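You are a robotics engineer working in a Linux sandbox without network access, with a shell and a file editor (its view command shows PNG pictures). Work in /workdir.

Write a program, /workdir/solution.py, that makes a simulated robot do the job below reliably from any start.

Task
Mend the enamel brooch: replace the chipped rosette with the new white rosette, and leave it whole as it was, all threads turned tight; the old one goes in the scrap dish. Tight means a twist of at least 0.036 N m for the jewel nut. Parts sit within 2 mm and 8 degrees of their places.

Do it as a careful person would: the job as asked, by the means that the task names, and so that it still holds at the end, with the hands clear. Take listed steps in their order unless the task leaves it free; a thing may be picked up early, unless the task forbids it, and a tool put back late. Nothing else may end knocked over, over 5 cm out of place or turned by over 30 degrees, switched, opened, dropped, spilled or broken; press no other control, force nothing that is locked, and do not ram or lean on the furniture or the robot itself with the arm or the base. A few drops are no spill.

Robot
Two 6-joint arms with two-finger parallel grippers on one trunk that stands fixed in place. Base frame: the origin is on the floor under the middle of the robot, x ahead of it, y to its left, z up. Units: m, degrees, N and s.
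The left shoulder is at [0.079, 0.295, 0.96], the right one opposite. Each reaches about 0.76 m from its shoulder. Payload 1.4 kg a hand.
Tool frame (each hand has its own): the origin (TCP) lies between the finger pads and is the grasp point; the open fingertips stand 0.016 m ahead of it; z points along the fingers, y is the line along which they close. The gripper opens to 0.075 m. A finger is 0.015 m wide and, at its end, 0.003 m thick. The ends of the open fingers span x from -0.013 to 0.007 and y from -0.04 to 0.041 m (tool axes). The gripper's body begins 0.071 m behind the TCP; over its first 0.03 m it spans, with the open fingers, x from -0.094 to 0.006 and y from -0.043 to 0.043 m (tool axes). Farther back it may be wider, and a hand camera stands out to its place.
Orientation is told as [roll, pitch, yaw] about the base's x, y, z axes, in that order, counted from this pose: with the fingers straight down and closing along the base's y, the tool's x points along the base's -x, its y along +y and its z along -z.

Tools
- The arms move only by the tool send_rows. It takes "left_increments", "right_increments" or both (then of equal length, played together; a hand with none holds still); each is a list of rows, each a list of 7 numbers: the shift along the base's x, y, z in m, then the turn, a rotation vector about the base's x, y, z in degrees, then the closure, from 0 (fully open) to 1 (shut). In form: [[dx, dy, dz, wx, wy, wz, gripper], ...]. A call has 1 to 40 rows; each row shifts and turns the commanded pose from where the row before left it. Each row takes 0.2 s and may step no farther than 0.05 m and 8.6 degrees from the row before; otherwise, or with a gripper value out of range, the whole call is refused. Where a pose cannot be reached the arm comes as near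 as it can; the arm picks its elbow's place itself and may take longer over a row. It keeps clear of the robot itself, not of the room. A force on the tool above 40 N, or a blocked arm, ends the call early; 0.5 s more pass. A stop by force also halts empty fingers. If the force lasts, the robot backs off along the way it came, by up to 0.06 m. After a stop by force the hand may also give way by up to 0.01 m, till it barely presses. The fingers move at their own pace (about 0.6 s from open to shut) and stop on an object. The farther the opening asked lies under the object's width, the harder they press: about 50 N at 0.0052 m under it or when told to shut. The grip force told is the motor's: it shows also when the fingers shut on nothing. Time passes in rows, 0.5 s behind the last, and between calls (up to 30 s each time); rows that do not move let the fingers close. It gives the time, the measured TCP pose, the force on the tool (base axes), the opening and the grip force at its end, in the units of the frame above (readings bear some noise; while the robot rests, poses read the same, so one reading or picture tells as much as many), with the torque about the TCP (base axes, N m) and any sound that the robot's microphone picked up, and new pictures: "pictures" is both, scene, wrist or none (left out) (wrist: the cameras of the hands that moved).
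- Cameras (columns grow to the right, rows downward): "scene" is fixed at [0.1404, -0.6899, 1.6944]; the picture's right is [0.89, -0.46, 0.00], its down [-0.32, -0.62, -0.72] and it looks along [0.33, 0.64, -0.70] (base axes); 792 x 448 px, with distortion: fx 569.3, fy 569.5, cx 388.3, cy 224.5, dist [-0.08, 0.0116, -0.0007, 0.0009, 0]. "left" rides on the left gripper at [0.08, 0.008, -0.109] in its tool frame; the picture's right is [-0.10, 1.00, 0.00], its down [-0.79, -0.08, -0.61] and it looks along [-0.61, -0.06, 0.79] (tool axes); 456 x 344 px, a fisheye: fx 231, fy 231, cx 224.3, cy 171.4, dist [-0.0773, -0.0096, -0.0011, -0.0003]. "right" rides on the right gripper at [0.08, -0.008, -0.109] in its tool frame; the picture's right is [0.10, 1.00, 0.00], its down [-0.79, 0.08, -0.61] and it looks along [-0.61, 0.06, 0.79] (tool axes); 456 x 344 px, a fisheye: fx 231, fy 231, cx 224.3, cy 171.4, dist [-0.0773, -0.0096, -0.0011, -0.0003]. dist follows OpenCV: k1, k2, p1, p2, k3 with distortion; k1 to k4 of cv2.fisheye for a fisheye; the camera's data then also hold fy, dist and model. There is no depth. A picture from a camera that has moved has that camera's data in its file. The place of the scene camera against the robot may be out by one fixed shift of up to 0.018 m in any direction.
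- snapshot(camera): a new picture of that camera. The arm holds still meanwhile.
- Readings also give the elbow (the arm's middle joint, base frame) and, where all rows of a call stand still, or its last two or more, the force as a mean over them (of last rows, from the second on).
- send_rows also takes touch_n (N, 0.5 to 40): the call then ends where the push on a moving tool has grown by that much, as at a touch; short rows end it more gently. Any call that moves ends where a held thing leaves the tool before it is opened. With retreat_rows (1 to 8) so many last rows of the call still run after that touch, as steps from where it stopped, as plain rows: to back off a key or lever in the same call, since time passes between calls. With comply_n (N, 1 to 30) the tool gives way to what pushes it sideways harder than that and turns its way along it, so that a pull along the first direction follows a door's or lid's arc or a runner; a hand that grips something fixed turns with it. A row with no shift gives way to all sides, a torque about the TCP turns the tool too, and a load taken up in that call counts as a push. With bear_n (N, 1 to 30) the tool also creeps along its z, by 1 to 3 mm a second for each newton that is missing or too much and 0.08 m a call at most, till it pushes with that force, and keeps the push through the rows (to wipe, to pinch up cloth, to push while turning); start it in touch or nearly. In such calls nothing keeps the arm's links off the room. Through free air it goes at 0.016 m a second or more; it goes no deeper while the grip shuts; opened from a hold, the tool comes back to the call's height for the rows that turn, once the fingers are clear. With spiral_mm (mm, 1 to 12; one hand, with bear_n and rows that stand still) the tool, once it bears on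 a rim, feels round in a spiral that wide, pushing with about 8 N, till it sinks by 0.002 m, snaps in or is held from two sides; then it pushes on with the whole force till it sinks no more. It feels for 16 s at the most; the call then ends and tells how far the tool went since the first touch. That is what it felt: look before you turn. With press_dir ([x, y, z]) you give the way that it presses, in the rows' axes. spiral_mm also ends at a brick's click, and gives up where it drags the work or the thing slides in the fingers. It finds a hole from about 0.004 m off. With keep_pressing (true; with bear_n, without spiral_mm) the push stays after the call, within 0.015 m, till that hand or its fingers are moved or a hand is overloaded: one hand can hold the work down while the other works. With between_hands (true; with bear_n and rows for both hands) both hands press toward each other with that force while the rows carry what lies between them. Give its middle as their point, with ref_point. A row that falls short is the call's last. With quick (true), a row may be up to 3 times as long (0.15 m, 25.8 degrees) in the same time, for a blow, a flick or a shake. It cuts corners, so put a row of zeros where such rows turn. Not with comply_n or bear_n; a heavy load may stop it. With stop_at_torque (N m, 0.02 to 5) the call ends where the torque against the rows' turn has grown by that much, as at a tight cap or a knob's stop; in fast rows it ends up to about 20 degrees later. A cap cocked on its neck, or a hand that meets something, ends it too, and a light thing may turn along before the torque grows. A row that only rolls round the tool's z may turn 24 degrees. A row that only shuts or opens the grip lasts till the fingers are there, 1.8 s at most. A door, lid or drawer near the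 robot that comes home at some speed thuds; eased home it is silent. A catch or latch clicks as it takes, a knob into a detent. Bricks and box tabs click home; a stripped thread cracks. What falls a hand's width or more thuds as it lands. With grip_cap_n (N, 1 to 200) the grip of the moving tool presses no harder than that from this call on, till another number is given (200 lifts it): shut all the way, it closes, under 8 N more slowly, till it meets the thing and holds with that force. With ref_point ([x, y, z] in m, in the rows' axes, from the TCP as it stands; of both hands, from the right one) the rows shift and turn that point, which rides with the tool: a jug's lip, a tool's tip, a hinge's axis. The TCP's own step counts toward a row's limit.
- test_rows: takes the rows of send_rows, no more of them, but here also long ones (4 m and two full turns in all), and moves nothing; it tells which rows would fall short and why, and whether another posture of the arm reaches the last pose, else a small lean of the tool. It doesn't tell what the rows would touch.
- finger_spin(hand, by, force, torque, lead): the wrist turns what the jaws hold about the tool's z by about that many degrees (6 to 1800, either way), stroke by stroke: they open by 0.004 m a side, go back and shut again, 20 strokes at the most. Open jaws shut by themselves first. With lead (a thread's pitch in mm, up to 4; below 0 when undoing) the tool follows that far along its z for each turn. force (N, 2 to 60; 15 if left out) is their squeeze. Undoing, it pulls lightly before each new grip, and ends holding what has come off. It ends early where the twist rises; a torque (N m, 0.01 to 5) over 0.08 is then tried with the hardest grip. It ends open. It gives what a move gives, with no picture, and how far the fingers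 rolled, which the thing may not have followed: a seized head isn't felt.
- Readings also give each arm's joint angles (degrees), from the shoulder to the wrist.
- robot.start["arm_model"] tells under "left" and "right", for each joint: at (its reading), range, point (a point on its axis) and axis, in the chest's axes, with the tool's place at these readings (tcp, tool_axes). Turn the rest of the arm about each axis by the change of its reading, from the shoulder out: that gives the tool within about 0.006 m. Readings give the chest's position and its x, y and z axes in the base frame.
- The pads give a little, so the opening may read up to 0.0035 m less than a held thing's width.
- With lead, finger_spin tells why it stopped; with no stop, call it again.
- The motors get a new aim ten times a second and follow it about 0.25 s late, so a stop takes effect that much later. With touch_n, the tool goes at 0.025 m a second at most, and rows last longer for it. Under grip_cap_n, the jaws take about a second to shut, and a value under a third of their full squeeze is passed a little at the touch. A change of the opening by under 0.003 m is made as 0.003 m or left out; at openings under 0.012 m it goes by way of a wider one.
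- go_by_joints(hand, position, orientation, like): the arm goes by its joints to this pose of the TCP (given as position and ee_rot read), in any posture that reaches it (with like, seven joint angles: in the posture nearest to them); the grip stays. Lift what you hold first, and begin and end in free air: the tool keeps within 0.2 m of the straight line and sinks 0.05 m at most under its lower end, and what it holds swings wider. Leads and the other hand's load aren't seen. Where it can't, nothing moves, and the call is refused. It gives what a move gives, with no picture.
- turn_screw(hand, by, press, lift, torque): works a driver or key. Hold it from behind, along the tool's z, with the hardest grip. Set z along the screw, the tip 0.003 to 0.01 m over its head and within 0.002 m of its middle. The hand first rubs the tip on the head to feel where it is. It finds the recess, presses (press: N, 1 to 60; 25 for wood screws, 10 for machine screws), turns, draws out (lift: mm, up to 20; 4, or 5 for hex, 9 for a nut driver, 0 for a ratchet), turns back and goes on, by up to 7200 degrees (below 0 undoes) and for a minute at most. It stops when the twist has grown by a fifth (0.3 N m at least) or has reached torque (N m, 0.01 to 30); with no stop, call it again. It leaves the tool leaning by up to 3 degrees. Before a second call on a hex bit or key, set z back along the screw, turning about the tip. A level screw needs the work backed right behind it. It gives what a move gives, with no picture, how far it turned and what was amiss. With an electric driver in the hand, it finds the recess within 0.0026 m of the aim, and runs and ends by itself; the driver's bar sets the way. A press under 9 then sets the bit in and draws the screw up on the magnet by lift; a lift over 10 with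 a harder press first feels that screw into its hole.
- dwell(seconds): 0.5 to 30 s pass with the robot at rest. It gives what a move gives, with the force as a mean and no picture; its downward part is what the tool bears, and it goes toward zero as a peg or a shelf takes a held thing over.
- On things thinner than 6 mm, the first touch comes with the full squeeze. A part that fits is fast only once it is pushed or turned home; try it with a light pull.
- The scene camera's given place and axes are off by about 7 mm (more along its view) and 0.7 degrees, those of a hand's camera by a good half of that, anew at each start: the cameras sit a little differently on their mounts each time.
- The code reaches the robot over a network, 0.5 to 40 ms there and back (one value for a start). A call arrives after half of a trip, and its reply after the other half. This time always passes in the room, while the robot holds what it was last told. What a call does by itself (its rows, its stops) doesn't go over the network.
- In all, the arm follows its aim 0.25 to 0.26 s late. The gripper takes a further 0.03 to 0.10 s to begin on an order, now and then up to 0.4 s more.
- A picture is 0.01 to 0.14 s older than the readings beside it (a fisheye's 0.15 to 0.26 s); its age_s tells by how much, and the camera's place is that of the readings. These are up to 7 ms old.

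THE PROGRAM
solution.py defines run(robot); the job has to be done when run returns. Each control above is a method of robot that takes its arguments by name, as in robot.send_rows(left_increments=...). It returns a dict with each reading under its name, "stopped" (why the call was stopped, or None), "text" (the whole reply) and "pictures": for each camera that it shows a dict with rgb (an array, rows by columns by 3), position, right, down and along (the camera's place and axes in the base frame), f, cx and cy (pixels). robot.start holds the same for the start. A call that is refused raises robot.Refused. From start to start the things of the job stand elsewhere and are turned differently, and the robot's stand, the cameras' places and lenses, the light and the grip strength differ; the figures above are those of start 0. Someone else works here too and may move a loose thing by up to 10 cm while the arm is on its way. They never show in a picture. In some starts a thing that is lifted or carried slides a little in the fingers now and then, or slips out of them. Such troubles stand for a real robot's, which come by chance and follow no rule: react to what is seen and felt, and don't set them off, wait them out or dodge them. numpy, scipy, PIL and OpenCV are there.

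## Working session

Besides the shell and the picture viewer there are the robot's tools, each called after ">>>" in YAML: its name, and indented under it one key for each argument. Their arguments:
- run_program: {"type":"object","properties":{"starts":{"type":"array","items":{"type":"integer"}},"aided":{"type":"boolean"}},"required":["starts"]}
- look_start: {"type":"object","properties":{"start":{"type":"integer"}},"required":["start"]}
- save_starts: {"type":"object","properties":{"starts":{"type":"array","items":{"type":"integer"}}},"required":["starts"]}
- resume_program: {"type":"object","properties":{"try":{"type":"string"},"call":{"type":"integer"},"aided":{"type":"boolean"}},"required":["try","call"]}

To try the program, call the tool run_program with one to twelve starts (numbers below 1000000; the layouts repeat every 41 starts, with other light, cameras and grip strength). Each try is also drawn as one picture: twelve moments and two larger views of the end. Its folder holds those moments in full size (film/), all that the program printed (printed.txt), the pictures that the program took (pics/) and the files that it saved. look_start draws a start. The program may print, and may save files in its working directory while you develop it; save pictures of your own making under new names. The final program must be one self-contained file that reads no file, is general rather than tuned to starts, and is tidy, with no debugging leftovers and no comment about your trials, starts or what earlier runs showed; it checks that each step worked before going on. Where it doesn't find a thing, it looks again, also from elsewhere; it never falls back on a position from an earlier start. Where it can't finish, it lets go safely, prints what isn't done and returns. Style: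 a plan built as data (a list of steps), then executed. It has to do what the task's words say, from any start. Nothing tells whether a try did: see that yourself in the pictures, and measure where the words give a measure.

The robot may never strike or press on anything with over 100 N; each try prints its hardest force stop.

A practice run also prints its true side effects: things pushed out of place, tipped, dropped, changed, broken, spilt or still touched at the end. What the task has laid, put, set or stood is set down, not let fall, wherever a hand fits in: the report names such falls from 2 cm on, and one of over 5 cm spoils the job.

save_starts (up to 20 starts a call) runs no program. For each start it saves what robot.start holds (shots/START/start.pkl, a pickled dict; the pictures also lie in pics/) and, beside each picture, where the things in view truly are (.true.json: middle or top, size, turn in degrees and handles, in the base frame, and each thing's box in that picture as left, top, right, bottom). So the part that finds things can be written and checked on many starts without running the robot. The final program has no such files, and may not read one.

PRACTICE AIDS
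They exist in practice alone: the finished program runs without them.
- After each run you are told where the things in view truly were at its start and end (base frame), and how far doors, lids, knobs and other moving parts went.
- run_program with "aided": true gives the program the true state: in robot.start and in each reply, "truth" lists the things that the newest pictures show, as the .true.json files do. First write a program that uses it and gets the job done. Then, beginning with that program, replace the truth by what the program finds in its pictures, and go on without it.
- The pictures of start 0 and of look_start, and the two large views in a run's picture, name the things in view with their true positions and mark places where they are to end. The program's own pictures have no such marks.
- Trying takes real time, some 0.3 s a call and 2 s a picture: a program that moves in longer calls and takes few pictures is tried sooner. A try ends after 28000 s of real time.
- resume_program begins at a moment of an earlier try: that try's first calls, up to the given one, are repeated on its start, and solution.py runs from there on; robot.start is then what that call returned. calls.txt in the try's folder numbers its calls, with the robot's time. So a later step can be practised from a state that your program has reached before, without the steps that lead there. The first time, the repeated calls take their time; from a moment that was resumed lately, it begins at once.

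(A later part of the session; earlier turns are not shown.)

>>> run_program:
  starts: [229,256,188,218,259,270,277,284,285,287,297,300]
  aided: true

```text
start 229: the program ran to its end; ended at 1440 s after 1084 calls; force stops 0; side effects: none; picture: runs/041_start229/film.png
truly, at the start (base frame, m): new white rosette middle [0.518, 0.225, 0.77], turned -80.0 degrees; pink rosette middle [0.558, 0.13, 0.794], turned -90.0 degrees; yellow rosette middle [0.558, 0.13, 0.8], turned -90.0 degrees; jewel nut middle [0.558, 0.13, 0.809], turned -90.0 degrees; chipped rosette middle [0.558, 0.13, 0.789], turned -90.0 degrees; scrap dish top [0.578, -0.03, 0.763], turned 180.0 degrees; brooch back middle [0.547, 0.13, 0.791], turned -90.0 degrees; brooch board middle [0.558, 0.13, 0.766], turned -90.0 degrees; scrap dish middle [0.578, -0.03, 0.768], turned -90.0 degrees
truly, at the end (base frame, m): new white rosette middle [0.559, 0.13, 0.789], turned -91.0 degrees; pink rosette middle [0.559, 0.13, 0.794], turned -94.0 degrees; yellow rosette middle [0.558, 0.13, 0.8], turned -91.0 degrees; jewel nut middle [0.558, 0.13, 0.809], turned 33.0 degrees; chipped rosette middle [0.577, -0.023, 0.766], turned -92.0 degrees; scrap dish top [0.578, -0.03, 0.763], turned 180.0 degrees; brooch back middle [0.547, 0.13, 0.791], turned -90.0 degrees; brooch board middle [0.558, 0.13, 0.766], turned -90.0 degrees; scrap dish middle [0.578, -0.03, 0.768], turned -90.0 degrees; brooch leaflet middle [0.8, 0.082, 0.883], turned -91.0 degrees; orange earring card middle [0.73, 0.35, 0.753], turned -85.0 degrees; purple earring card middle [0.815, 0.345, 0.753], turned -94.0 degrees; scarf middle [0.614, -0.444, 0.773], its own corners [[0.585, -0.471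, 0.755], [0.535, -0.53, 0.797], [0.547, -0.358, 0.75], [0.649, -0.341, 0.75]], 23% lying open
The brooch is mended.
real 1874 cpu 25 calls 1085

start 256: the program ran to its end; ended at 1439 s after 1078 calls; force stops 0; side effects: none; picture: runs/041_start256/film.png
truly, at the start (base frame, m): new white rosette middle [0.468, 0.125, 0.77], turned -80.0 degrees; pink rosette middle [0.508, 0.03, 0.794], turned -90.0 degrees; yellow rosette middle [0.508, 0.03, 0.8], turned -90.0 degrees; jewel nut middle [0.508, 0.03, 0.809], turned -90.0 degrees; chipped rosette middle [0.508, 0.03, 0.789], turned -90.0 degrees; scrap dish top [0.528, -0.13, 0.763], turned 180.0 degrees; scrap dish middle [0.528, -0.13, 0.768], turned -90.0 degrees; brooch back middle [0.497, 0.03, 0.791], turned -90.0 degrees; brooch board middle [0.508, 0.03, 0.766], turned -90.0 degrees
truly, at the end (base frame, m): new white rosette middle [0.508, 0.03, 0.789], turned -89.0 degrees; pink rosette middle [0.508, 0.03, 0.794], turned -90.0 degrees; yellow rosette middle [0.508, 0.03, 0.8], turned -94.0 degrees; jewel nut middle [0.508, 0.03, 0.809], turned 32.0 degrees; chipped rosette middle [0.533, -0.125, 0.766], turned -118.0 degrees; scrap dish top [0.528, -0.13, 0.763], turned 180.0 degrees; brooch back middle [0.497, 0.03, 0.791], turned -91.0 degrees; brooch board middle [0.508, 0.03, 0.766], turned -90.0 degrees; scrap dish middle [0.528, -0.13, 0.768], turned -90.0 degrees; brooch leaflet middle [0.736, -0.024, 0.883], turned -91.0 degrees; orange earring card middle [0.68, 0.25, 0.753], turned -85.0 degrees; purple earring card middle [0.765, 0.245, 0.753], turned -94.0 degrees; scarf middle [0.564, -0.544, 0.773], its own corners [[0.535, -0.571, 0.755],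 [0.485, -0.63, 0.797], [0.497, -0.458, 0.75], [0.599, -0.441, 0.75]], 23% lying open
Setback: the hand does not get to its place
The brooch is mended.
real 1866 cpu 29 calls 1079

start 188: the program ran to its end; ended at 1594 s after 1239 calls; force stops 0; side effects: none; picture: runs/041_start188/film.png
truly, at the start (base frame, m): new white rosette middle [0.518, 0.225, 0.77], turned -80.0 degrees; pink rosette middle [0.558, 0.13, 0.794], turned -90.0 degrees; yellow rosette middle [0.558, 0.13, 0.8], turned -90.0 degrees; jewel nut middle [0.558, 0.13, 0.809], turned -90.0 degrees; chipped rosette middle [0.558, 0.13, 0.789], turned -90.0 degrees; scrap dish top [0.578, -0.03, 0.763], turned -180.0 degrees; brooch back middle [0.547, 0.13, 0.791], turned -90.0 degrees; brooch board middle [0.558, 0.13, 0.766], turned -90.0 degrees; scrap dish middle [0.578, -0.03, 0.768], turned -90.0 degrees
truly, at the end (base frame, m): new white rosette middle [0.558, 0.13, 0.789], turned -91.0 degrees; pink rosette middle [0.558, 0.13, 0.794], turned -93.0 degrees; yellow rosette middle [0.558, 0.13, 0.8], turned -95.0 degrees; jewel nut middle [0.558, 0.13, 0.809], turned 36.0 degrees; chipped rosette middle [0.577, -0.024, 0.766], turned -77.0 degrees; scrap dish top [0.578, -0.03, 0.763], turned 180.0 degrees; brooch back middle [0.547, 0.13, 0.791], turned -91.0 degrees; brooch board middle [0.558, 0.13, 0.766], turned -90.0 degrees; scrap dish middle [0.578, -0.03, 0.768], turned -90.0 degrees; brooch leaflet middle [0.8, 0.083, 0.883], turned -91.0 degrees; orange earring card middle [0.73, 0.35, 0.753], turned -85.0 degrees; purple earring card middle [0.815, 0.345, 0.753], turned -94.0 degrees; scarf middle [0.615, -0.443, 0.773], its own corners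 [[0.585, -0.47, 0.755], [0.535, -0.53, 0.797], [0.547, -0.358, 0.75], [0.649, -0.34, 0.75]], 23% lying open
Setback: the hand does not get to its place
The brooch is mended.
real 2025 cpu 27 calls 1240

start 218: the program ran to its end; ended at 1407 s after 1013 calls; force stops 0; side effects: none; picture: runs/041_start218/film.png
truly, at the start (base frame, m): new white rosette middle [0.468, 0.025, 0.77], turned -80.0 degrees; pink rosette middle [0.508, -0.07, 0.794], turned -90.0 degrees; yellow rosette middle [0.508, -0.07, 0.8], turned -90.0 degrees; jewel nut middle [0.508, -0.07, 0.809], turned -90.0 degrees; chipped rosette middle [0.508, -0.07, 0.789], turned -90.0 degrees; scrap dish top [0.528, -0.23, 0.763], turned 180.0 degrees; scrap dish middle [0.528, -0.23, 0.768], turned -90.0 degrees; brooch back middle [0.497, -0.07, 0.791], turned -90.0 degrees; brooch board middle [0.508, -0.07, 0.766], turned -90.0 degrees
truly, at the end (base frame, m): new white rosette middle [0.509, -0.07, 0.789], turned -90.0 degrees; pink rosette middle [0.509, -0.07, 0.794], turned -92.0 degrees; yellow rosette middle [0.509, -0.07, 0.8], turned -91.0 degrees; jewel nut middle [0.508, -0.07, 0.809], turned -1.0 degrees; chipped rosette middle [0.529, -0.223, 0.766], turned -111.0 degrees; scrap dish top [0.528, -0.23, 0.763], turned 180.0 degrees; brooch back middle [0.497, -0.07, 0.791], turned -91.0 degrees; brooch board middle [0.508, -0.07, 0.766], turned -90.0 degrees; scrap dish middle [0.528, -0.23, 0.768], turned -90.0 degrees; brooch leaflet middle [0.752, -0.12, 0.883], turned -90.0 degrees; orange earring card middle [0.68, 0.15, 0.753], turned -85.0 degrees; purple earring card middle [0.765, 0.145, 0.753], turned -94.0 degrees
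Setback: the pink rosette is not where it was
The brooch is mended.
real 1855 cpu 25 calls 1014

start 259: the program ran to its end; ended at 1210 s after 806 calls; force stops 0; side effects: none; picture: runs/041_start259/film.png
truly, at the start (base frame, m): new white rosette middle [0.468, 0.025, 0.77], turned -80.0 degrees; pink rosette middle [0.508, -0.07, 0.794], turned -90.0 degrees; yellow rosette middle [0.508, -0.07, 0.8], turned -90.0 degrees; jewel nut middle [0.508, -0.07, 0.809], turned -90.0 degrees; chipped rosette middle [0.508, -0.07, 0.789], turned -90.0 degrees; scrap dish top [0.528, -0.23, 0.763], turned 180.0 degrees; scrap dish middle [0.528, -0.23, 0.768], turned -90.0 degrees; brooch back middle [0.497, -0.07, 0.791], turned -90.0 degrees; brooch board middle [0.508, -0.07, 0.766], turned -90.0 degrees
truly, at the end (base frame, m): new white rosette middle [0.508, -0.07, 0.789], turned -93.0 degrees; pink rosette middle [0.508, -0.07, 0.794], turned -93.0 degrees; yellow rosette middle [0.508, -0.07, 0.8], turned -94.0 degrees; jewel nut middle [0.508, -0.07, 0.809], turned 29.0 degrees; chipped rosette middle [0.526, -0.231, 0.766], turned -112.0 degrees; scrap dish top [0.528, -0.23, 0.763], turned 180.0 degrees; brooch back middle [0.497, -0.07, 0.791], turned -91.0 degrees; brooch board middle [0.508, -0.07, 0.766], turned -90.0 degrees; scrap dish middle [0.528, -0.23, 0.768], turned -90.0 degrees; brooch leaflet middle [0.752, -0.12, 0.883], turned -90.0 degrees; orange earring card middle [0.68, 0.15, 0.753], turned -85.0 degrees; purple earring card middle [0.765, 0.145, 0.753], turned -94.0 degrees
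The brooch is mended.
real 1540 cpu 22 calls 807

start 270: the program ran to its end; ended at 1494 s after 1341 calls; force stops 0; side effects: fl back tipped; fl back was pushed out of place; picture: runs/041_start270/film.png
truly, at the start (base frame, m): new white rosette middle [0.518, 0.225, 0.77], turned -80.0 degrees; pink rosette middle [0.558, 0.13, 0.794], turned -90.0 degrees; yellow rosette middle [0.558, 0.13, 0.8], turned -90.0 degrees; jewel nut middle [0.558, 0.13, 0.809], turned -90.0 degrees; chipped rosette middle [0.558, 0.13, 0.789], turned -90.0 degrees; scrap dish top [0.578, -0.03, 0.763], turned 180.0 degrees; brooch back middle [0.547, 0.13, 0.791], turned -90.0 degrees; brooch board middle [0.558, 0.13, 0.766], turned -90.0 degrees; scrap dish middle [0.578, -0.03, 0.768], turned -90.0 degrees
truly, at the end (base frame, m): new white rosette middle [0.483, 0.096, 0.778], turned -85.0 degrees; jewel nut middle [0.499, 0.103, 0.766], turned 147.0 degrees; chipped rosette middle [0.577, -0.022, 0.766], turned -92.0 degrees; scrap dish top [0.579, -0.031, 0.763], turned -180.0 degrees; brooch back middle [0.491, 0.091, 0.785], turned -96.0 degrees; brooch board middle [0.559, 0.129, 0.766], turned -90.0 degrees; scrap dish middle [0.579, -0.031, 0.768], turned -90.0 degrees; brooch leaflet middle [0.8, 0.082, 0.883], turned -91.0 degrees; orange earring card middle [0.73, 0.35, 0.753], turned -85.0 degrees; purple earring card middle [0.815, 0.345, 0.753], turned -94.0 degrees; scarf middle [0.614, -0.444, 0.773], its own corners [[0.585, -0.471, 0.755], [0.535, -0.53, 0.797], [0.547, -0.358, 0.75], [0.649, -0.341, 0.75]], 23% lying open; music box board middle [0.71, 0.098, 0.47], turned -90.0 degrees; padded mailer middle [0.78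, -0.22, 0.757], turned -88.0 degrees
Setback: the hand does not get to its place
Setback: the jewel nut has slid in the fingers
Setback: the hand does not get to its place
Setback: the hand does not get to its place
Setback: the hand does not get to its place
Setback: the hand does not get to its place
Setback: the hand does not get to its place
Stopped, as the hand does not get to its place. Not done: start the jewel nut on its thread; turn the jewel nut tight; check the brooch and take the hand clear.
real 2297 cpu 28 calls 1342

start 277: the program ran to its end; ended at 1245 s after 913 calls; force stops 0; side effects: none; picture: runs/041_start277/film.png
truly, at the start (base frame, m): new white rosette middle [0.468, 0.025, 0.77], turned -80.0 degrees; pink rosette middle [0.508, -0.07, 0.794], turned -90.0 degrees; yellow rosette middle [0.508, -0.07, 0.8], turned -90.0 degrees; jewel nut middle [0.508, -0.07, 0.809], turned -90.0 degrees; chipped rosette middle [0.508, -0.07, 0.789], turned -90.0 degrees; scrap dish top [0.528, -0.23, 0.763], turned 180.0 degrees; brooch back middle [0.497, -0.07, 0.791], turned -90.0 degrees; scrap dish middle [0.528, -0.23, 0.768], turned -90.0 degrees; brooch board middle [0.508, -0.07, 0.766], turned -90.0 degrees
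truly, at the end (base frame, m): new white rosette middle [0.508, -0.07, 0.789], turned -91.0 degrees; pink rosette middle [0.508, -0.07, 0.794], turned -91.0 degrees; yellow rosette middle [0.508, -0.071, 0.8], turned -90.0 degrees; jewel nut middle [0.508, -0.07, 0.809], turned 48.0 degrees; chipped rosette middle [0.529, -0.226, 0.766], turned -111.0 degrees; scrap dish top [0.528, -0.23, 0.763], turned 180.0 degrees; brooch back middle [0.497, -0.071, 0.791], turned -89.0 degrees; brooch board middle [0.508, -0.07, 0.766], turned -90.0 degrees; scrap dish middle [0.528, -0.23, 0.768], turned -90.0 degrees; brooch leaflet middle [0.752, -0.12, 0.883], turned -90.0 degrees; orange earring card middle [0.68, 0.15, 0.753], turned -85.0 degrees; purple earring card middle [0.765, 0.145, 0.753], turned -94.0 degrees
Setback: the jewel nut has slid in the fingers
The brooch is mended.
real 1611 cpu 22 calls 914

start 284: the program ran to its end; ended at 1283 s after 963 calls; force stops 0; side effects: none; picture: runs/041_start284/film.png
truly, at the start (base frame, m): new white rosette middle [0.468, 0.025, 0.77], turned -80.0 degrees; pink rosette middle [0.508, -0.07, 0.794], turned -90.0 degrees; yellow rosette middle [0.508, -0.07, 0.8], turned -90.0 degrees; jewel nut middle [0.508, -0.07, 0.809], turned -90.0 degrees; chipped rosette middle [0.508, -0.07, 0.789], turned -90.0 degrees; scrap dish top [0.528, -0.23, 0.763], turned 180.0 degrees; brooch back middle [0.497, -0.07, 0.791], turned -90.0 degrees; scrap dish middle [0.528, -0.23, 0.768], turned -90.0 degrees; brooch board middle [0.508, -0.07, 0.766], turned -90.0 degrees
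truly, at the end (base frame, m): new white rosette middle [0.508, -0.071, 0.789], turned -87.0 degrees; pink rosette middle [0.508, -0.071, 0.794], turned -93.0 degrees; yellow rosette middle [0.508, -0.07, 0.8], turned -92.0 degrees; jewel nut middle [0.508, -0.071, 0.809], turned 7.0 degrees; chipped rosette middle [0.52, -0.225, 0.766], turned -111.0 degrees; scrap dish top [0.528, -0.23, 0.763], turned 180.0 degrees; brooch back middle [0.497, -0.07, 0.791], turned -91.0 degrees; brooch board middle [0.508, -0.07, 0.766], turned -90.0 degrees; scrap dish middle [0.528, -0.23, 0.768], turned -90.0 degrees; brooch leaflet middle [0.752, -0.12, 0.883], turned -90.0 degrees; orange earring card middle [0.68, 0.15, 0.753], turned -85.0 degrees; purple earring card middle [0.765, 0.145, 0.753], turned -94.0 degrees
The brooch is mended.
real 1611 cpu 22 calls 964

start 285: the program ran to its end; ended at 1354 s after 953 calls; force stops 0; side effects: none; picture: runs/041_start285/film.png
truly, at the start (base frame, m): new white rosette middle [0.468, 0.025, 0.77], turned -80.0 degrees; pink rosette middle [0.508, -0.07, 0.794], turned -90.0 degrees; yellow rosette middle [0.508, -0.07, 0.8], turned -90.0 degrees; jewel nut middle [0.508, -0.07, 0.809], turned -90.0 degrees; chipped rosette middle [0.508, -0.07, 0.789], turned -90.0 degrees; scrap dish top [0.528, -0.23, 0.763], turned 180.0 degrees; brooch back middle [0.497, -0.07, 0.791], turned -90.0 degrees; brooch board middle [0.508, -0.07, 0.766], turned -90.0 degrees; scrap dish middle [0.528, -0.23, 0.768], turned -90.0 degrees
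truly, at the end (base frame, m): new white rosette middle [0.508, -0.07, 0.789], turned -88.0 degrees; pink rosette middle [0.508, -0.07, 0.794], turned -89.0 degrees; yellow rosette middle [0.508, -0.07, 0.8], turned -90.0 degrees; jewel nut middle [0.508, -0.07, 0.809], turned -4.0 degrees; chipped rosette middle [0.519, -0.224, 0.766], turned -111.0 degrees; scrap dish top [0.528, -0.23, 0.763], turned 180.0 degrees; brooch back middle [0.497, -0.07, 0.791], turned -89.0 degrees; brooch board middle [0.508, -0.07, 0.766], turned -90.0 degrees; scrap dish middle [0.528, -0.23, 0.768], turned -90.0 degrees; brooch leaflet middle [0.752, -0.12, 0.883], turned -90.0 degrees; orange earring card middle [0.68, 0.15, 0.753], turned -85.0 degrees; purple earring card middle [0.765, 0.145, 0.753], turned -94.0 degrees
The brooch is mended.
real 1736 cpu 23 calls 954

start 287: the program ran to its end; ended at 1291 s after 944 calls; force stops 0; side effects: none; picture: runs/041_start287/film.png
truly, at the start (base frame, m): new white rosette middle [0.468, 0.175, 0.77], turned -80.0 degrees; pink rosette middle [0.508, 0.08, 0.794], turned -90.0 degrees; yellow rosette middle [0.508, 0.08, 0.8], turned -90.0 degrees; jewel nut middle [0.508, 0.08, 0.809], turned -90.0 degrees; chipped rosette middle [0.508, 0.08, 0.789], turned -90.0 degrees; scrap dish top [0.528, -0.08, 0.763], turned 180.0 degrees; brooch back middle [0.497, 0.08, 0.791], turned -90.0 degrees; brooch board middle [0.508, 0.08, 0.766], turned -90.0 degrees; scrap dish middle [0.528, -0.08, 0.768], turned -90.0 degrees
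truly, at the end (base frame, m): new white rosette middle [0.508, 0.081, 0.789], turned -90.0 degrees; pink rosette middle [0.508, 0.081, 0.794], turned -90.0 degrees; yellow rosette middle [0.508, 0.08, 0.8], turned -92.0 degrees; jewel nut middle [0.508, 0.08, 0.809], turned -6.0 degrees; chipped rosette middle [0.532, -0.076, 0.766], turned -113.0 degrees; scrap dish top [0.528, -0.08, 0.763], turned 180.0 degrees; brooch back middle [0.497, 0.08, 0.791], turned -89.0 degrees; brooch board middle [0.508, 0.08, 0.766], turned -90.0 degrees; scrap dish middle [0.528, -0.08, 0.768], turned -90.0 degrees; brooch leaflet middle [0.752, 0.03, 0.883], turned -90.0 degrees; orange earring card middle [0.68, 0.3, 0.753], turned -85.0 degrees; scarf middle [0.564, -0.494, 0.773], its own corners [[0.535, -0.521, 0.755], [0.485, -0.58, 0.797], [0.497, -0.408, 0.75], [0.599, -0.391, 0.75]], 23% lying open; purple earring card middle [0.765, 0.295, 0.753], turned -94.0 degrees
truly, parts that move: earring drawer slides from 0 (shut) to 392 (open) mm: 0 at the start, 0 to 0 on the way, 0 at the end
Setback: the hand does not get to its place
The brooch is mended.
real 1637 cpu 24 calls 945

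start 297: the program ran to its end; ended at 1483 s after 1106 calls; force stops 0; side effects: none; picture: runs/041_start297/film.png
truly, at the start (base frame, m): new white rosette middle [0.468, 0.125, 0.77], turned -80.0 degrees; pink rosette middle [0.508, 0.03, 0.794], turned -90.0 degrees; yellow rosette middle [0.508, 0.03, 0.8], turned -90.0 degrees; jewel nut middle [0.508, 0.03, 0.809], turned -90.0 degrees; chipped rosette middle [0.508, 0.03, 0.789], turned -90.0 degrees; scrap dish top [0.528, -0.13, 0.763], turned 180.0 degrees; brooch back middle [0.497, 0.03, 0.791], turned -90.0 degrees; brooch board middle [0.508, 0.03, 0.766], turned -90.0 degrees; scrap dish middle [0.528, -0.13, 0.768], turned -90.0 degrees
truly, at the end (base frame, m): new white rosette middle [0.508, 0.03, 0.789], turned -91.0 degrees; pink rosette middle [0.508, 0.03, 0.794], turned -93.0 degrees; yellow rosette middle [0.508, 0.03, 0.8], turned -94.0 degrees; jewel nut middle [0.508, 0.03, 0.809], turned -75.0 degrees; chipped rosette middle [0.531, -0.123, 0.766], turned -117.0 degrees; scrap dish top [0.528, -0.13, 0.763], turned 180.0 degrees; brooch back middle [0.497, 0.03, 0.791], turned -91.0 degrees; brooch board middle [0.508, 0.03, 0.766], turned -90.0 degrees; scrap dish middle [0.528, -0.13, 0.768], turned -90.0 degrees; brooch leaflet middle [0.736, -0.024, 0.883], turned -91.0 degrees; orange earring card middle [0.68, 0.25, 0.753], turned -85.0 degrees; purple earring card middle [0.765, 0.245, 0.753], turned -94.0 degrees; scarf middle [0.564, -0.544, 0.773], its own corners [[0.535, -0.571, 0.755], [0.485, -0.63, 0.797], [0.497, -0.458, 0.75], [0.599, -0.441, 0.75]], 23% lying open
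truly, parts that move: postal scale tare button slides from 0 (shut) to 2 (open) mm: -0 at the start, -0 to -0 on the way, -0 at the end
Setback: the board is not where it was
The brooch is mended.
real 1906 cpu 29 calls 1107

start 300: the program ran to its end; ended at 1366 s after 999 calls; force stops 0; side effects: none; picture: runs/041_start300/film.png
truly, at the start (base frame, m): new white rosette middle [0.468, 0.025, 0.77], turned -80.0 degrees; pink rosette middle [0.508, -0.07, 0.794], turned -90.0 degrees; yellow rosette middle [0.508, -0.07, 0.8], turned -90.0 degrees; jewel nut middle [0.508, -0.07, 0.809], turned -90.0 degrees; chipped rosette middle [0.508, -0.07, 0.789], turned -90.0 degrees; scrap dish top [0.528, -0.23, 0.763], turned 180.0 degrees; brooch back middle [0.497, -0.07, 0.791], turned -90.0 degrees; brooch board middle [0.508, -0.07, 0.766], turned -90.0 degrees; scrap dish middle [0.528, -0.23, 0.768], turned -90.0 degrees
truly, at the end (base frame, m): new white rosette middle [0.508, -0.07, 0.789], turned -89.0 degrees; pink rosette middle [0.508, -0.07, 0.794], turned -93.0 degrees; yellow rosette middle [0.508, -0.07, 0.8], turned -90.0 degrees; jewel nut middle [0.508, -0.07, 0.809], turned -17.0 degrees; chipped rosette middle [0.529, -0.225, 0.766], turned -111.0 degrees; scrap dish top [0.528, -0.23, 0.763], turned 180.0 degrees; brooch back middle [0.497, -0.07, 0.791], turned -91.0 degrees; brooch board middle [0.508, -0.07, 0.766], turned -90.0 degrees; scrap dish middle [0.528, -0.23, 0.768], turned -90.0 degrees; brooch leaflet middle [0.752, -0.12, 0.883], turned -90.0 degrees; orange earring card middle [0.68, 0.15, 0.753], turned -85.0 degrees; purple earring card middle [0.765, 0.145, 0.753], turned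 -94.0 degrees
The brooch is mended.
real 1818 cpu 24 calls 1000
```

```bash
cd /workdir; grep -n "Setback\|=====\|RECOVER" runs/041_start270/dev.txt | cut -c1-150; for s in 256 188 287 297 277; do echo == $s; grep -n -B8 "Setback" runs/041_start$s/dev.txt | cut -c1-170; done
```

```text
1:0 ===== choose_arm 
3:1 ===== survey 
22:17 ===== lay_aside jewel nut 
242:250 ===== lay_aside yellow rosette 
305:309 ===== lay_aside pink rosette 
367:366 ===== scrap chipped rosette 
458:457 ===== thread_on new rosette 
553:554 ===== thread_on pink rosette 
621:619 ===== thread_on yellow rosette 
697:Setback: the hand does not get to its place
698:704 RECOVER 
764:778 ===== screw_on jewel nut 
799:Setback: the jewel nut has slid in the fingers
800:809 RECOVER 
846:Setback: the hand does not get to its place
847:929 RECOVER 
880:Setback: the hand does not get to its place
881:1022 RECOVER 
914:Setback: the hand does not get to its place
915:1114 RECOVER 
948:Setback: the hand does not get to its place
949:1196 RECOVER 
982:Setback: the hand does not get to its place
983:1267 RECOVER 
== 256
748-749 look True 0.96 tip [ 0.73  0.37 57.02] tilt 24.9 yaw 18.4 open 12.3 jump [0.42 0.16 0.16] 
749-749      fit jewel nut [ 0.27  0.18 52.15] yaw -126.3 tilt 1.1 share 0.692 in hand [ 2.49 -0.16  4.21] 
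750-749      fit back [ 4.23  2.26 27.12] yaw -0.1 tilt 0.4 share 0.920 
751-749      miss [-0.48  0.5   0.35 -0.81 -0.71 -0.23] 
752-754 look True 0.96 tip [ 0.82  0.18 55.01] tilt 24.8 yaw 17.8 open 12.3 jump [ 0.27 -0.62  0.44] 
753-754      fit jewel nut [ 1.16  0.21 50.2 ] yaw -126.8 tilt 1.3 share 0.733 in hand [ 1.71 -0.21  4.5 ] 
754-754      fit back [ 2.45  1.64 27.06] yaw -0.1 tilt 0.2 share 0.929 
755-754      miss [-1.36  0.61  2.3  -1.09 -0.76  0.29] 
756:Setback: the hand does not get to its place
== 188
529-542 look True 0.95 tip [ 1.4   0.1  61.79] tilt 14.1 yaw -17.8 open 53.5 jump [ 0.04 -0.13  0.31] 
530-542      fit new rosette [ 2.2  -0.36 58.06] yaw 5.4 tilt 1.3 share 0.811 in hand [ 0.03 -0.2   3.84] 
531-542      fit back [ 0.9  -0.29 26.95] yaw -0.4 tilt 0.3 share 0.950 
532-542      miss [-0.21  0.08 -7.06 -0.26 -1.39 -0.75] 
533-549 look True 0.94 tip [ 0.86 -0.99 55.87] tilt 13.2 yaw -18.7 open 53.5 jump [-0.11 -1.19 -0.28] 
534-549      fit new rosette [ 1.65 -1.43 52.13] yaw 4.2 tilt 2.4 share 0.925 in hand [-0.02 -0.21  3.84] 
535-549      fit back [ 0.83 -0.12 26.95] yaw -0.1 tilt 0.3 share 0.947 
536-549      miss [ 0.29  1.31 -1.13 -0.85 -2.2   0.21] 
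537:Setback: the hand does not get to its place
== 287
599-585 look True 1.00 tip [ 0.44 -0.78 54.16] tilt 12.6 yaw -22.9 open 26.2 jump [ 0.15 -0.61  0.  ] 
600-585      fit yellow rosette [ 0.08 -0.87 50.23] yaw -24.8 tilt 0.5 share 0.793 in hand [ 1.14 -0.22  3.77] 
601-585      fit back [ 0.71 -0.39 26.97] yaw -0.3 tilt 0.2 share 1.000 
602-585      miss [ 0.57  0.48  0.77 -0.41 -0.16 -0.  ] 
603-590 look True 1.00 tip [ 1.95 -0.23 55.66] tilt 13.0 yaw -22.8 open 26.2 jump [-0.76  0.62 -0.7 ] 
604-590      fit yellow rosette [ 1.46 -0.27 51.73] yaw -24.6 tilt 0.8 share 0.862 in hand [ 1.3  -0.25  3.73] 
605-590      fit back [ 0.67 -0.59 26.97] yaw -0.6 tilt 0.2 share 1.000 
606-590      miss [-0.91 -0.3  -0.73 -0.64  0.35 -0.11] 
607:Setback: the hand does not get to its place
== 297
52-45      fit back [ 0.05  0.42 27.  ] yaw 1.5 tilt 0.0 share 0.917 
53-45      miss [ 0.19  0.66  0.16 -0.07  0.21 -0.3 ] 
54-47 TURN 116.7 gone 116.6 screwed 1811 tip [ 0.92  3.68 49.98] F [-0.1  0.5  0.3] T [-0.03 -0.02 -0.03] open 13.2 grip 13.7 cmd-q [ 0.09  0.01 -0.04 -0.22 -0.23  0.24] 
55-50 look True 0.92 tip [-0.83 -0.93 50.03] tilt 26.0 yaw -90.4 open 36.1 jump [-0.29 -0.66  0.25] 
56-50      fit back [-0.48  0.19 27.  ] yaw 1.1 tilt 0.1 share 0.875 
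57-50      miss [ 0.35  1.12 -0.14 -0.01  0.29  0.05] 
58-52 TURN 116.7 gone 116.4 screwed 1694 tip [-0.14  2.55 49.08] F [-3.3  2.9 -0.3] T [ 0.01  0.   -0.01] open 12.6 grip 12.7 cmd-q [-0.01  0.1  -0.29 -0.23 -0.33  0.38] 
59-55 look False 0.20 tip [-1.05 -1.36 50.33] tilt 25.9 yaw -90.1 open 35.7 jump  
60:Setback: the board is not where it was
== 277
649-614      fit back [ 1.12  0.1  26.99] yaw 0.2 tilt 0.1 share 1.000 
650-614      miss [-0.36  0.57  0.26  0.25 -0.14  0.47] 
651-616 look True 0.98 tip [ 1.57  2.3  56.31] tilt 19.0 yaw 71.7 open 12.6 jump [-0.49  0.27  0.07] 
652-616      fit jewel nut [ 1.07  0.46 52.33] yaw 171.8 tilt 0.3 share 1.000 in hand [ 3.09 -0.1   3.14] 
653-616      fit back [ 1.11  0.08 26.99] yaw 0.1 tilt 0.1 share 1.000 
654-616      miss [ 0.04 -0.34  0.17  0.   -0.26  0.43] 
655-616 over post [0 0] 
656-      jewel [ 1  3 57] y4 t0 | yellow [ 0  1 41] y-84 t0 | pink [ 1  1 35] y-86 t0 | chipped [  20 -156    7] y-111 t0 | new [ 1  1 30] y-86 t0 | back [-11   0  32] y
657:Setback: the jewel nut has slid in the fingers
```

```bash
cd /workdir; sed -n 660,700p runs/041_start270/dev.txt | cut -c1-190; echo ...; sed -n 764,850p runs/041_start270/dev.txt | cut -c1-230
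```

```text
659      fit back [ 0.72 -0.39 26.98] yaw -0.6 tilt 0.2 share 0.969 
659      miss [ 0.16 -0.15 -0.59  0.13 -0.58  0.51] 
659 over post [0 0] 
      jewel [-78 -30   6] y1 t0 | yellow [ 1 -1 54] y-85 t1 | pink [ 0  0 35] y-86 t0 | chipped [  18 -152    7] y-92 t0 | new [ 0  0 30] y-85 t0 | back [-11   0  32] y-90 t0 | board [0 0 7]
664 look True 1.00 tip [ 2.29 -1.17 52.14] tilt 16.4 yaw -24.1 open 26.3 jump [ 0.04 -0.51  0.11] 
664      fit yellow rosette [ 1.41 -0.98 48.55] yaw -24.1 tilt 0.9 share 0.750 in hand [ 1.85 -0.17  3.19] 
664      fit back [ 0.68 -0.38 26.97] yaw -0.6 tilt 0.2 share 1.000 
664 pushed [ 1.38 -0.97 48.55] 
      jewel [-78 -30   6] y1 t0 | yellow [ 2 -1 51] y-84 t1 | pink [ 0  0 35] y-86 t0 | chipped [  18 -152    7] y-92 t0 | new [ 0  0 30] y-85 t0 | back [-11   0  32] y-90 t0 | board [0 0 7]
667 look True 0.99 tip [ 2.22 -0.61 55.56] tilt 16.5 yaw -24.3 open 26.3 jump [-0.45 -0.05 -0.63] 
667      fit yellow rosette [ 1.37 -0.43 51.98] yaw -23.9 tilt 0.5 share 0.759 in hand [ 1.83 -0.17  3.2 ] 
667      fit back [ 0.74 -0.41 26.98] yaw -0.6 tilt 0.2 share 1.000 
667      miss [-0.61  0.   -0.98  0.23 -0.49 -0.23] 
672 look True 1.00 tip [ 2.93 -2.   56.86] tilt 16.6 yaw -24.7 open 26.3 jump [-0.82 -0.49 -0.99] 
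672      fit yellow rosette [ 2.15 -1.91 53.27] yaw -25.0 tilt 0.6 share 0.815 in hand [ 1.74 -0.22  3.23] 
672      fit back [ 0.66 -0.38 26.97] yaw -0.6 tilt 0.2 share 1.000 
672      miss [-1.44  1.49 -2.27  0.5  -0.47  0.43] 
677 look True 0.95 tip [ 3.05 -0.88 63.54] tilt 16.3 yaw -24.9 open 26.3 jump [-0.35  0.15 -0.53] 
677      fit yellow rosette [ 2.08 -0.67 59.95] yaw -24.6 tilt 0.7 share 0.893 in hand [ 1.93 -0.2   3.17] 
677      fit back [ 0.76 -0.37 26.97] yaw -0.6 tilt 0.2 share 1.000 
677      miss [-1.39  0.33 -8.95  0.25 -0.64  0.41] 
685 look True 0.98 tip [ 2.37 -0.26 54.76] tilt 15.3 yaw -24.7 open 26.3 jump [-0.32  0.42 -0.56] 
685      fit yellow rosette [ 1.28  0.07 51.21] yaw -25.3 tilt 1.3 share 0.750 in hand [ 2.03 -0.14  3.13] 
685      fit back [ 0.74 -0.42 26.97] yaw -0.5 tilt 0.2 share 1.000 
685      miss [-0.61 -0.43 -0.2  -0.19 -1.41  0.59] 
690 look True 0.97 tip [ 1.4  -0.9  54.81] tilt 15.2 yaw -24.4 open 26.3 jump [ 0.01 -0.36 -0.07] 
690      fit yellow rosette [ 0.52 -0.77 51.25] yaw -24.5 tilt 1.6 share 0.778 in hand [ 1.75 -0.23  3.22] 
690      fit back [ 0.66 -0.43 26.96] yaw -0.5 tilt 0.2 share 1.000 
690      miss [ 0.22  0.27 -0.25 -0.29 -1.53  0.19] 
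695 look True 0.91 tip [ 1.75 -0.27 52.47] tilt 15.0 yaw -24.6 open 26.3 jump [0.51 0.53 0.68] 
695      fit yellow rosette [ 0.85 -0.06 48.91] yaw -24.2 tilt 1.6 share 0.857 in hand [ 1.8  -0.18  3.21] 
695      fit back [ 0.85 -0.43 26.97] yaw -0.7 tilt 0.2 share 0.935 
695      miss [ 0.03 -0.38  2.09 -0.5  -1.57  0.1 ] 
700 look True 0.99 tip [ 1.5  -1.17 55.62] tilt 15.2 yaw -24.8 open 26.3 jump [-0.   -0.4   0.12] 
700      fit yellow rosette [ 0.8  -1.1  52.04] yaw -24.8 tilt 1.7 share 0.714 in hand [ 1.57 -0.21  3.28] 
700      fit back [ 0.72 -0.33 26.97] yaw -0.5 tilt 0.2 share 1.000 
700      miss [ 0.03  0.71 -1.06 -0.25 -1.61  0.39] 
Setback: the hand does not get to its place
704 RECOVER 
      jewel [-78 -30   6] y1 t0 | yellow [ 2 -2 61] y-85 t2 | pink [ 0  0 35] y-86 t0 | chipped [  18 -152    7] y-92 t0 | new [ 0  0 30] y-85 t0 | back [-11   0  32] y-90 t0 | board [0 0 7]
710 look True 0.96 tip [-72.89  29.15  74.6 ] tilt 17.0 yaw -24.6 open 26.3 jump [ 0.46  0.6  -0.45] 
...
778 ===== screw_on jewel nut 
      jewel [-78 -30   6] y1 t0 | yellow [ 1 -1 41] y-83 t0 | pink [ 1 -1 35] y-86 t0 | chipped [  18 -152    7] y-92 t0 | new [ 0 -1 30] y-85 t0 | back [-11  -1  32] y-90 t0 | board [0 0 7] y-90 t0 | dish [  20 -160    9] y-90 t0
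778      fit jewel nut [-78.17 -30.22   0.  ] yaw 89.7 tilt 0.0 share 1.000 
778 take jewel nut -15.0 26 
781 look True 1.00 tip [-77.68 -29.02  73.47] tilt 26.1 yaw -14.9 open 35.3 jump [ 0.85  0.14 -0.18] 
781      fit back [ 0.09 -0.58 26.97] yaw 0.2 tilt 0.2 share 1.000 
783 look True 0.99 tip [-76.75 -29.28  29.09] tilt 26.0 yaw -14.9 open 35.3 jump [ 0.82 -0.11  0.53] 
783      fit back [-0.63  0.21 26.96] yaw 1.3 tilt 0.2 share 0.920 
783      fit jewel nut [-78.57 -30.21  -0.  ] yaw 89.7 tilt 0.1 share 1.000 
783      miss [-1.81 -0.93 -4.18  0.13  0.   -0.06] 
785 look True 0.99 tip [-77.97 -29.43  26.39] tilt 25.7 yaw -14.9 open 35.3 jump [-0.14  0.42  0.1 ] 
785      fit back [-1.12  0.4  26.97] yaw 1.9 tilt 0.2 share 0.833 
785      fit jewel nut [-78.73 -30.69   0.  ] yaw 89.7 tilt 0.1 share 0.893 
785      miss [-0.76 -1.27 -1.48 -0.   -0.31 -0.1 ] 
793 look True 0.96 tip [-77.95 -30.38   6.18] tilt 25.2 yaw -15.0 open 35.3 jump [0.14 0.33 0.31] 
793      fit back [-0.88  0.85 26.99] yaw 3.2 tilt 0.1 share 0.667 
793      fit jewel nut [-78.23 -30.21   0.  ] yaw 89.7 tilt 0.0 share 0.964 
793      miss [-0.28  0.17 -1.77 -0.55 -0.73 -0.07] 
797 look True 0.94 tip [-77.86 -30.2    4.64] tilt 25.2 yaw -15.0 open 35.3 jump [-0.23 -0.36 -0.05] 
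797      fit back [-0.88  0.68 26.98] yaw 2.5 tilt 0.1 share 0.667 
797      fit jewel nut [-78.13 -30.11  -0.01] yaw 89.7 tilt 0.0 share 0.964 
797      miss [-0.27  0.1  -0.23 -0.55 -0.74 -0.08] 
799 look True 0.95 tip [-77.89 -30.26   4.71] tilt 25.2 yaw -15.0 open 12.5 jump [ 0.09 -0.17 -0.01] 
799      fit back [-0.54  0.58 27.01] yaw 2.9 tilt 0.0 share 0.667 
799      fit jewel nut [-78.3  -30.13  -0.  ] yaw 89.7 tilt 0.0 share 0.643 
802 look True 1.00 tip [ 0.31 -0.79 74.73] tilt 25.3 yaw 25.8 open 12.4 jump [-0.2   0.09 -0.13] 
802      fit jewel nut [-1.95  0.52 69.97] yaw 130.6 tilt 0.3 share 0.571 in hand [3.36 2.15 3.69] 
802      fit back [ 0.31  0.36 26.98] yaw 0.6 tilt 0.1 share 0.935 
802      miss [  0.37   1.34 -17.52   0.12   0.17   0.31] 
809 look True 1.00 tip [ 0.74  1.18 57.67] tilt 25.1 yaw 26.5 open 12.4 jump [-0.15  0.38  0.32] 
809      fit jewel nut [ 0.32  1.06 52.96] yaw 131.5 tilt 0.9 share 0.000 in hand [ 2.38 -0.02  4.08] 
809      fit back [ 0.32  1.05 26.96] yaw 0.9 tilt 0.3 share 0.906 
809      miss [ 0.01 -0.01 -0.46 -0.71 -0.48 -0.58] 
809 over post [0 0] 
      jewel [ 0  0 54] y49 t0 | yellow [ 0  0 41] y-84 t0 | pink [ 0  0 35] y-88 t0 | chipped [  18 -152    7] y-92 t0 | new [ 1  0 30] y-85 t0 | back [-11   0  32] y-89 t0 | board [0 0 7] y-90 t0 | dish [  20 -160    9] y-90 t0
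Setback: the jewel nut has slid in the fingers
809 RECOVER 
      jewel [ 0  0 54] y49 t0 | yellow [ 0  0 41] y-84 t0 | pink [ 0  0 35] y-88 t0 | chipped [  18 -152    7] y-92 t0 | new [ 1  0 30] y-85 t0 | back [-11   0  32] y-89 t0 | board [0 0 7] y-90 t0 | dish [  20 -160    9] y-90 t0
811 look True 1.00 tip [ 0.71  1.02 57.67] tilt 25.1 yaw 26.5 open 12.4 jump [ 0.09 -0.14 -0.02] 
811      fit jewel nut [ 0.28  0.9  52.97] yaw 131.5 tilt 0.9 share 0.000 in hand [ 2.38 -0.02  4.08] 
811      fit back [ 0.28  0.88 26.96] yaw 1.0 tilt 0.3 share 0.941 
815 look True 1.00 tip [ 0.81  1.09 57.57] tilt 25.1 yaw 26.8 open 12.4 jump [-0.   -0.13 -0.03] 
815      fit jewel nut [ 0.39  0.96 52.86] yaw 131.7 tilt 0.8 share 0.000 in hand [ 2.38 -0.02  4.08] 
815      fit back [ 0.3   0.94 26.97] yaw 0.9 tilt 0.2 share 0.939 
815 pull 5.46 0.97 4.47 0.92 
      jewel [ 0  0 54] y49 t0 | yellow [ 0  0 41] y-84 t0 | pink [ 0  0 35] y-88 t0 | chipped [  18 -152    7] y-92 t0 | new [ 1  0 30] y-85 t0 | back [-11   0  32] y-89 t0 | board [0 0 7] y-90 t0 | dish [  20 -160    9] y-90 t0
816 look True 1.00 tip [ 0.79  0.89 57.59] tilt 25.1 yaw 26.8 open 12.4 jump [ 0.09 -0.18 -0.08] 
816      fit jewel nut [ 0.37  0.76 52.89] yaw 131.8 tilt 0.8 share 0.000 in hand [ 2.38 -0.02  4.08] 
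816      fit back [ 0.27  0.66 26.97] yaw 0.9 tilt 0.2 share 0.970 
816 pull 5.49 0.77 4.4 0.95 
      jewel [ 0  0 54] y49 t0 | yellow [ 0  0 41] y-84 t0 | pink [ 0  0 35] y-88 t0 | chipped [  18 -152    7] y-92 t0 | new [ 1  0 30] y-85 t0 | back [-11   0  32] y-89 t0 | board [0 0 7] y-90 t0 | dish [  20 -160    9] y-90 t0
821 look True 0.91 tip [-75.71 -30.06  68.31] tilt 23.8 yaw 26.5 open 12.4 jump [ 1.04 -1.38 -0.55] 
821      fit jewel nut [-76.19 -30.28  63.62] yaw 131.4 tilt 1.3 share 0.000 in hand [ 2.38 -0.02  4.08] 
821      fit back [ 0.27  0.7  27.  ] yaw 2.6 tilt 0.0 share 0.167 
823 look True 0.95 tip [-65.41 -30.07  39.71] tilt 26.5 yaw 27.4 open 12.5 jump [-0.31  0.1  -0.81] 
823      fit jewel nut [-68.3  -32.09  34.83] yaw 131.9 tilt 1.8 share 0.357 in hand [ 5.3  -0.42  2.82] 
823      fit back [ 0.27  0.66 27.  ] yaw 0.9 tilt 0.0 share 0.000 
823      miss [ -9.34   0.28 -28.85  -0.14   2.67  -0.17] 
838 look True 1.00 tip [-71.36 -30.89  40.59] tilt 24.8 yaw 27.2 open 12.4 jump [-0.47 -0.15 -0.15] 
838      fit jewel nut [-71.74 -31.14  35.88] yaw 131.8 tilt 0.8 share 0.000 in hand [ 2.38 -0.02  4.08] 
838      fit back [ 0.27  0.66 27.  ] yaw 0.9 tilt 0.0 share 0.000 
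838      miss [ -3.26   1.14 -29.74   0.31   1.02  -0.04] 
854 look True 0.99 tip [-71.31 -31.15  40.4 ] tilt 24.1 yaw 27.1 open 12.4 jump [-0.27 -0.27  0.04] 
854      fit jewel nut [-71.75 -31.39  35.7 ] yaw 131.8 tilt 1.1 share 0.000 in hand [ 2.38 -0.02  4.08] 
854      fit back [ 0.27  0.66 27.  ] yaw 0.9 tilt 0.0 share 0.000 
854      miss [ -3.25   1.39 -29.56   0.24   0.27  -0.04] 
870 look True 0.99 tip [-71.94 -30.88  40.03] tilt 24.1 yaw 27.0 open 12.4 jump [-0.18 -0.25 -0.11] 
870      fit jewel nut [-72.42 -31.07  35.33] yaw 131.9 tilt 1.2 share 0.000 in hand [ 2.38 -0.02  4.08] 
870      fit back [ 0.27  0.66 27.  ] yaw 0.9 tilt 0.0 share 0.000 
870      miss [ -2.58   1.07 -29.19  -0.48  -0.15  -0.15] 
885 look True 0.99 tip [-71.32 -31.07  39.25] tilt 24.1 yaw 27.2 open 12.4 jump [-0.27 -0.06 -0.11] 
885      fit jewel nut [-74.36 -32.62  34.51] yaw 132.0 tilt 1.0 share 0.286 in hand [ 5.05 -0.05  2.94] 
885      fit back [ 0.27  0.66 27.  ] yaw 0.9 tilt 0.0 share 0.000 
885      miss [ -3.21   1.27 -28.41  -0.39  -0.12  -0.28] 
900 look True 0.99 tip [-71.4  -30.67  38.89] tilt 23.9 yaw 27.4 open 12.5 jump [-0.65  0.53  0.58] 
900      fit jewel nut [-73.31 -31.96  34.17] yaw 132.3 tilt 1.3 share 0.357 in hand [ 4.   -0.34  3.38] 
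900      fit back [ 0.27  0.66 27.  ] yaw 0.9 tilt 0.0 share 0.000 
900      miss [ -3.1    0.86 -28.06  -0.49  -0.36  -0.58] 
915 look True 0.99 tip [-71.54 -30.99  37.85] tilt 24.3 yaw 26.8 open 12.5 jump [ 0.08 -0.08 -0.34] 
915      fit jewel nut [-72.64 -32.06  33.13] yaw 131.7 tilt 0.8 share 0.357 in hand [ 3.28 -0.51  3.69] 
915      fit back [ 0.27  0.66 27.  ] yaw 0.9 tilt 0.0 share 0.000 
915      miss [ -3.01   1.18 -27.01  -0.43   0.14   0.09] 
Setback: the hand does not get to its place
929 RECOVER 
      jewel [-72 -31  37] y53 t19 | yellow [-76 -32  24] y-72 t19 | pink [-77 -32  19] y-75 t19 | chipped [  18 -152    7] y-92 t0 | new [-79 -33  13] y-72 t19 | back [-89 -35  20] y-77 t19 | board [0 0 7] y-90 t0 | dish [  20 -16
936 look True 0.96 tip [-81.92 -28.48  64.61] tilt 22.6 yaw 26.8 open 12.5 jump [ 1.65 -1.02 -0.36] 
936      fit jewel nut [-82.36 -28.62  59.92] yaw 131.8 tilt 2.8 share 0.312 in hand [ 2.22 -0.03  4.15] 
```

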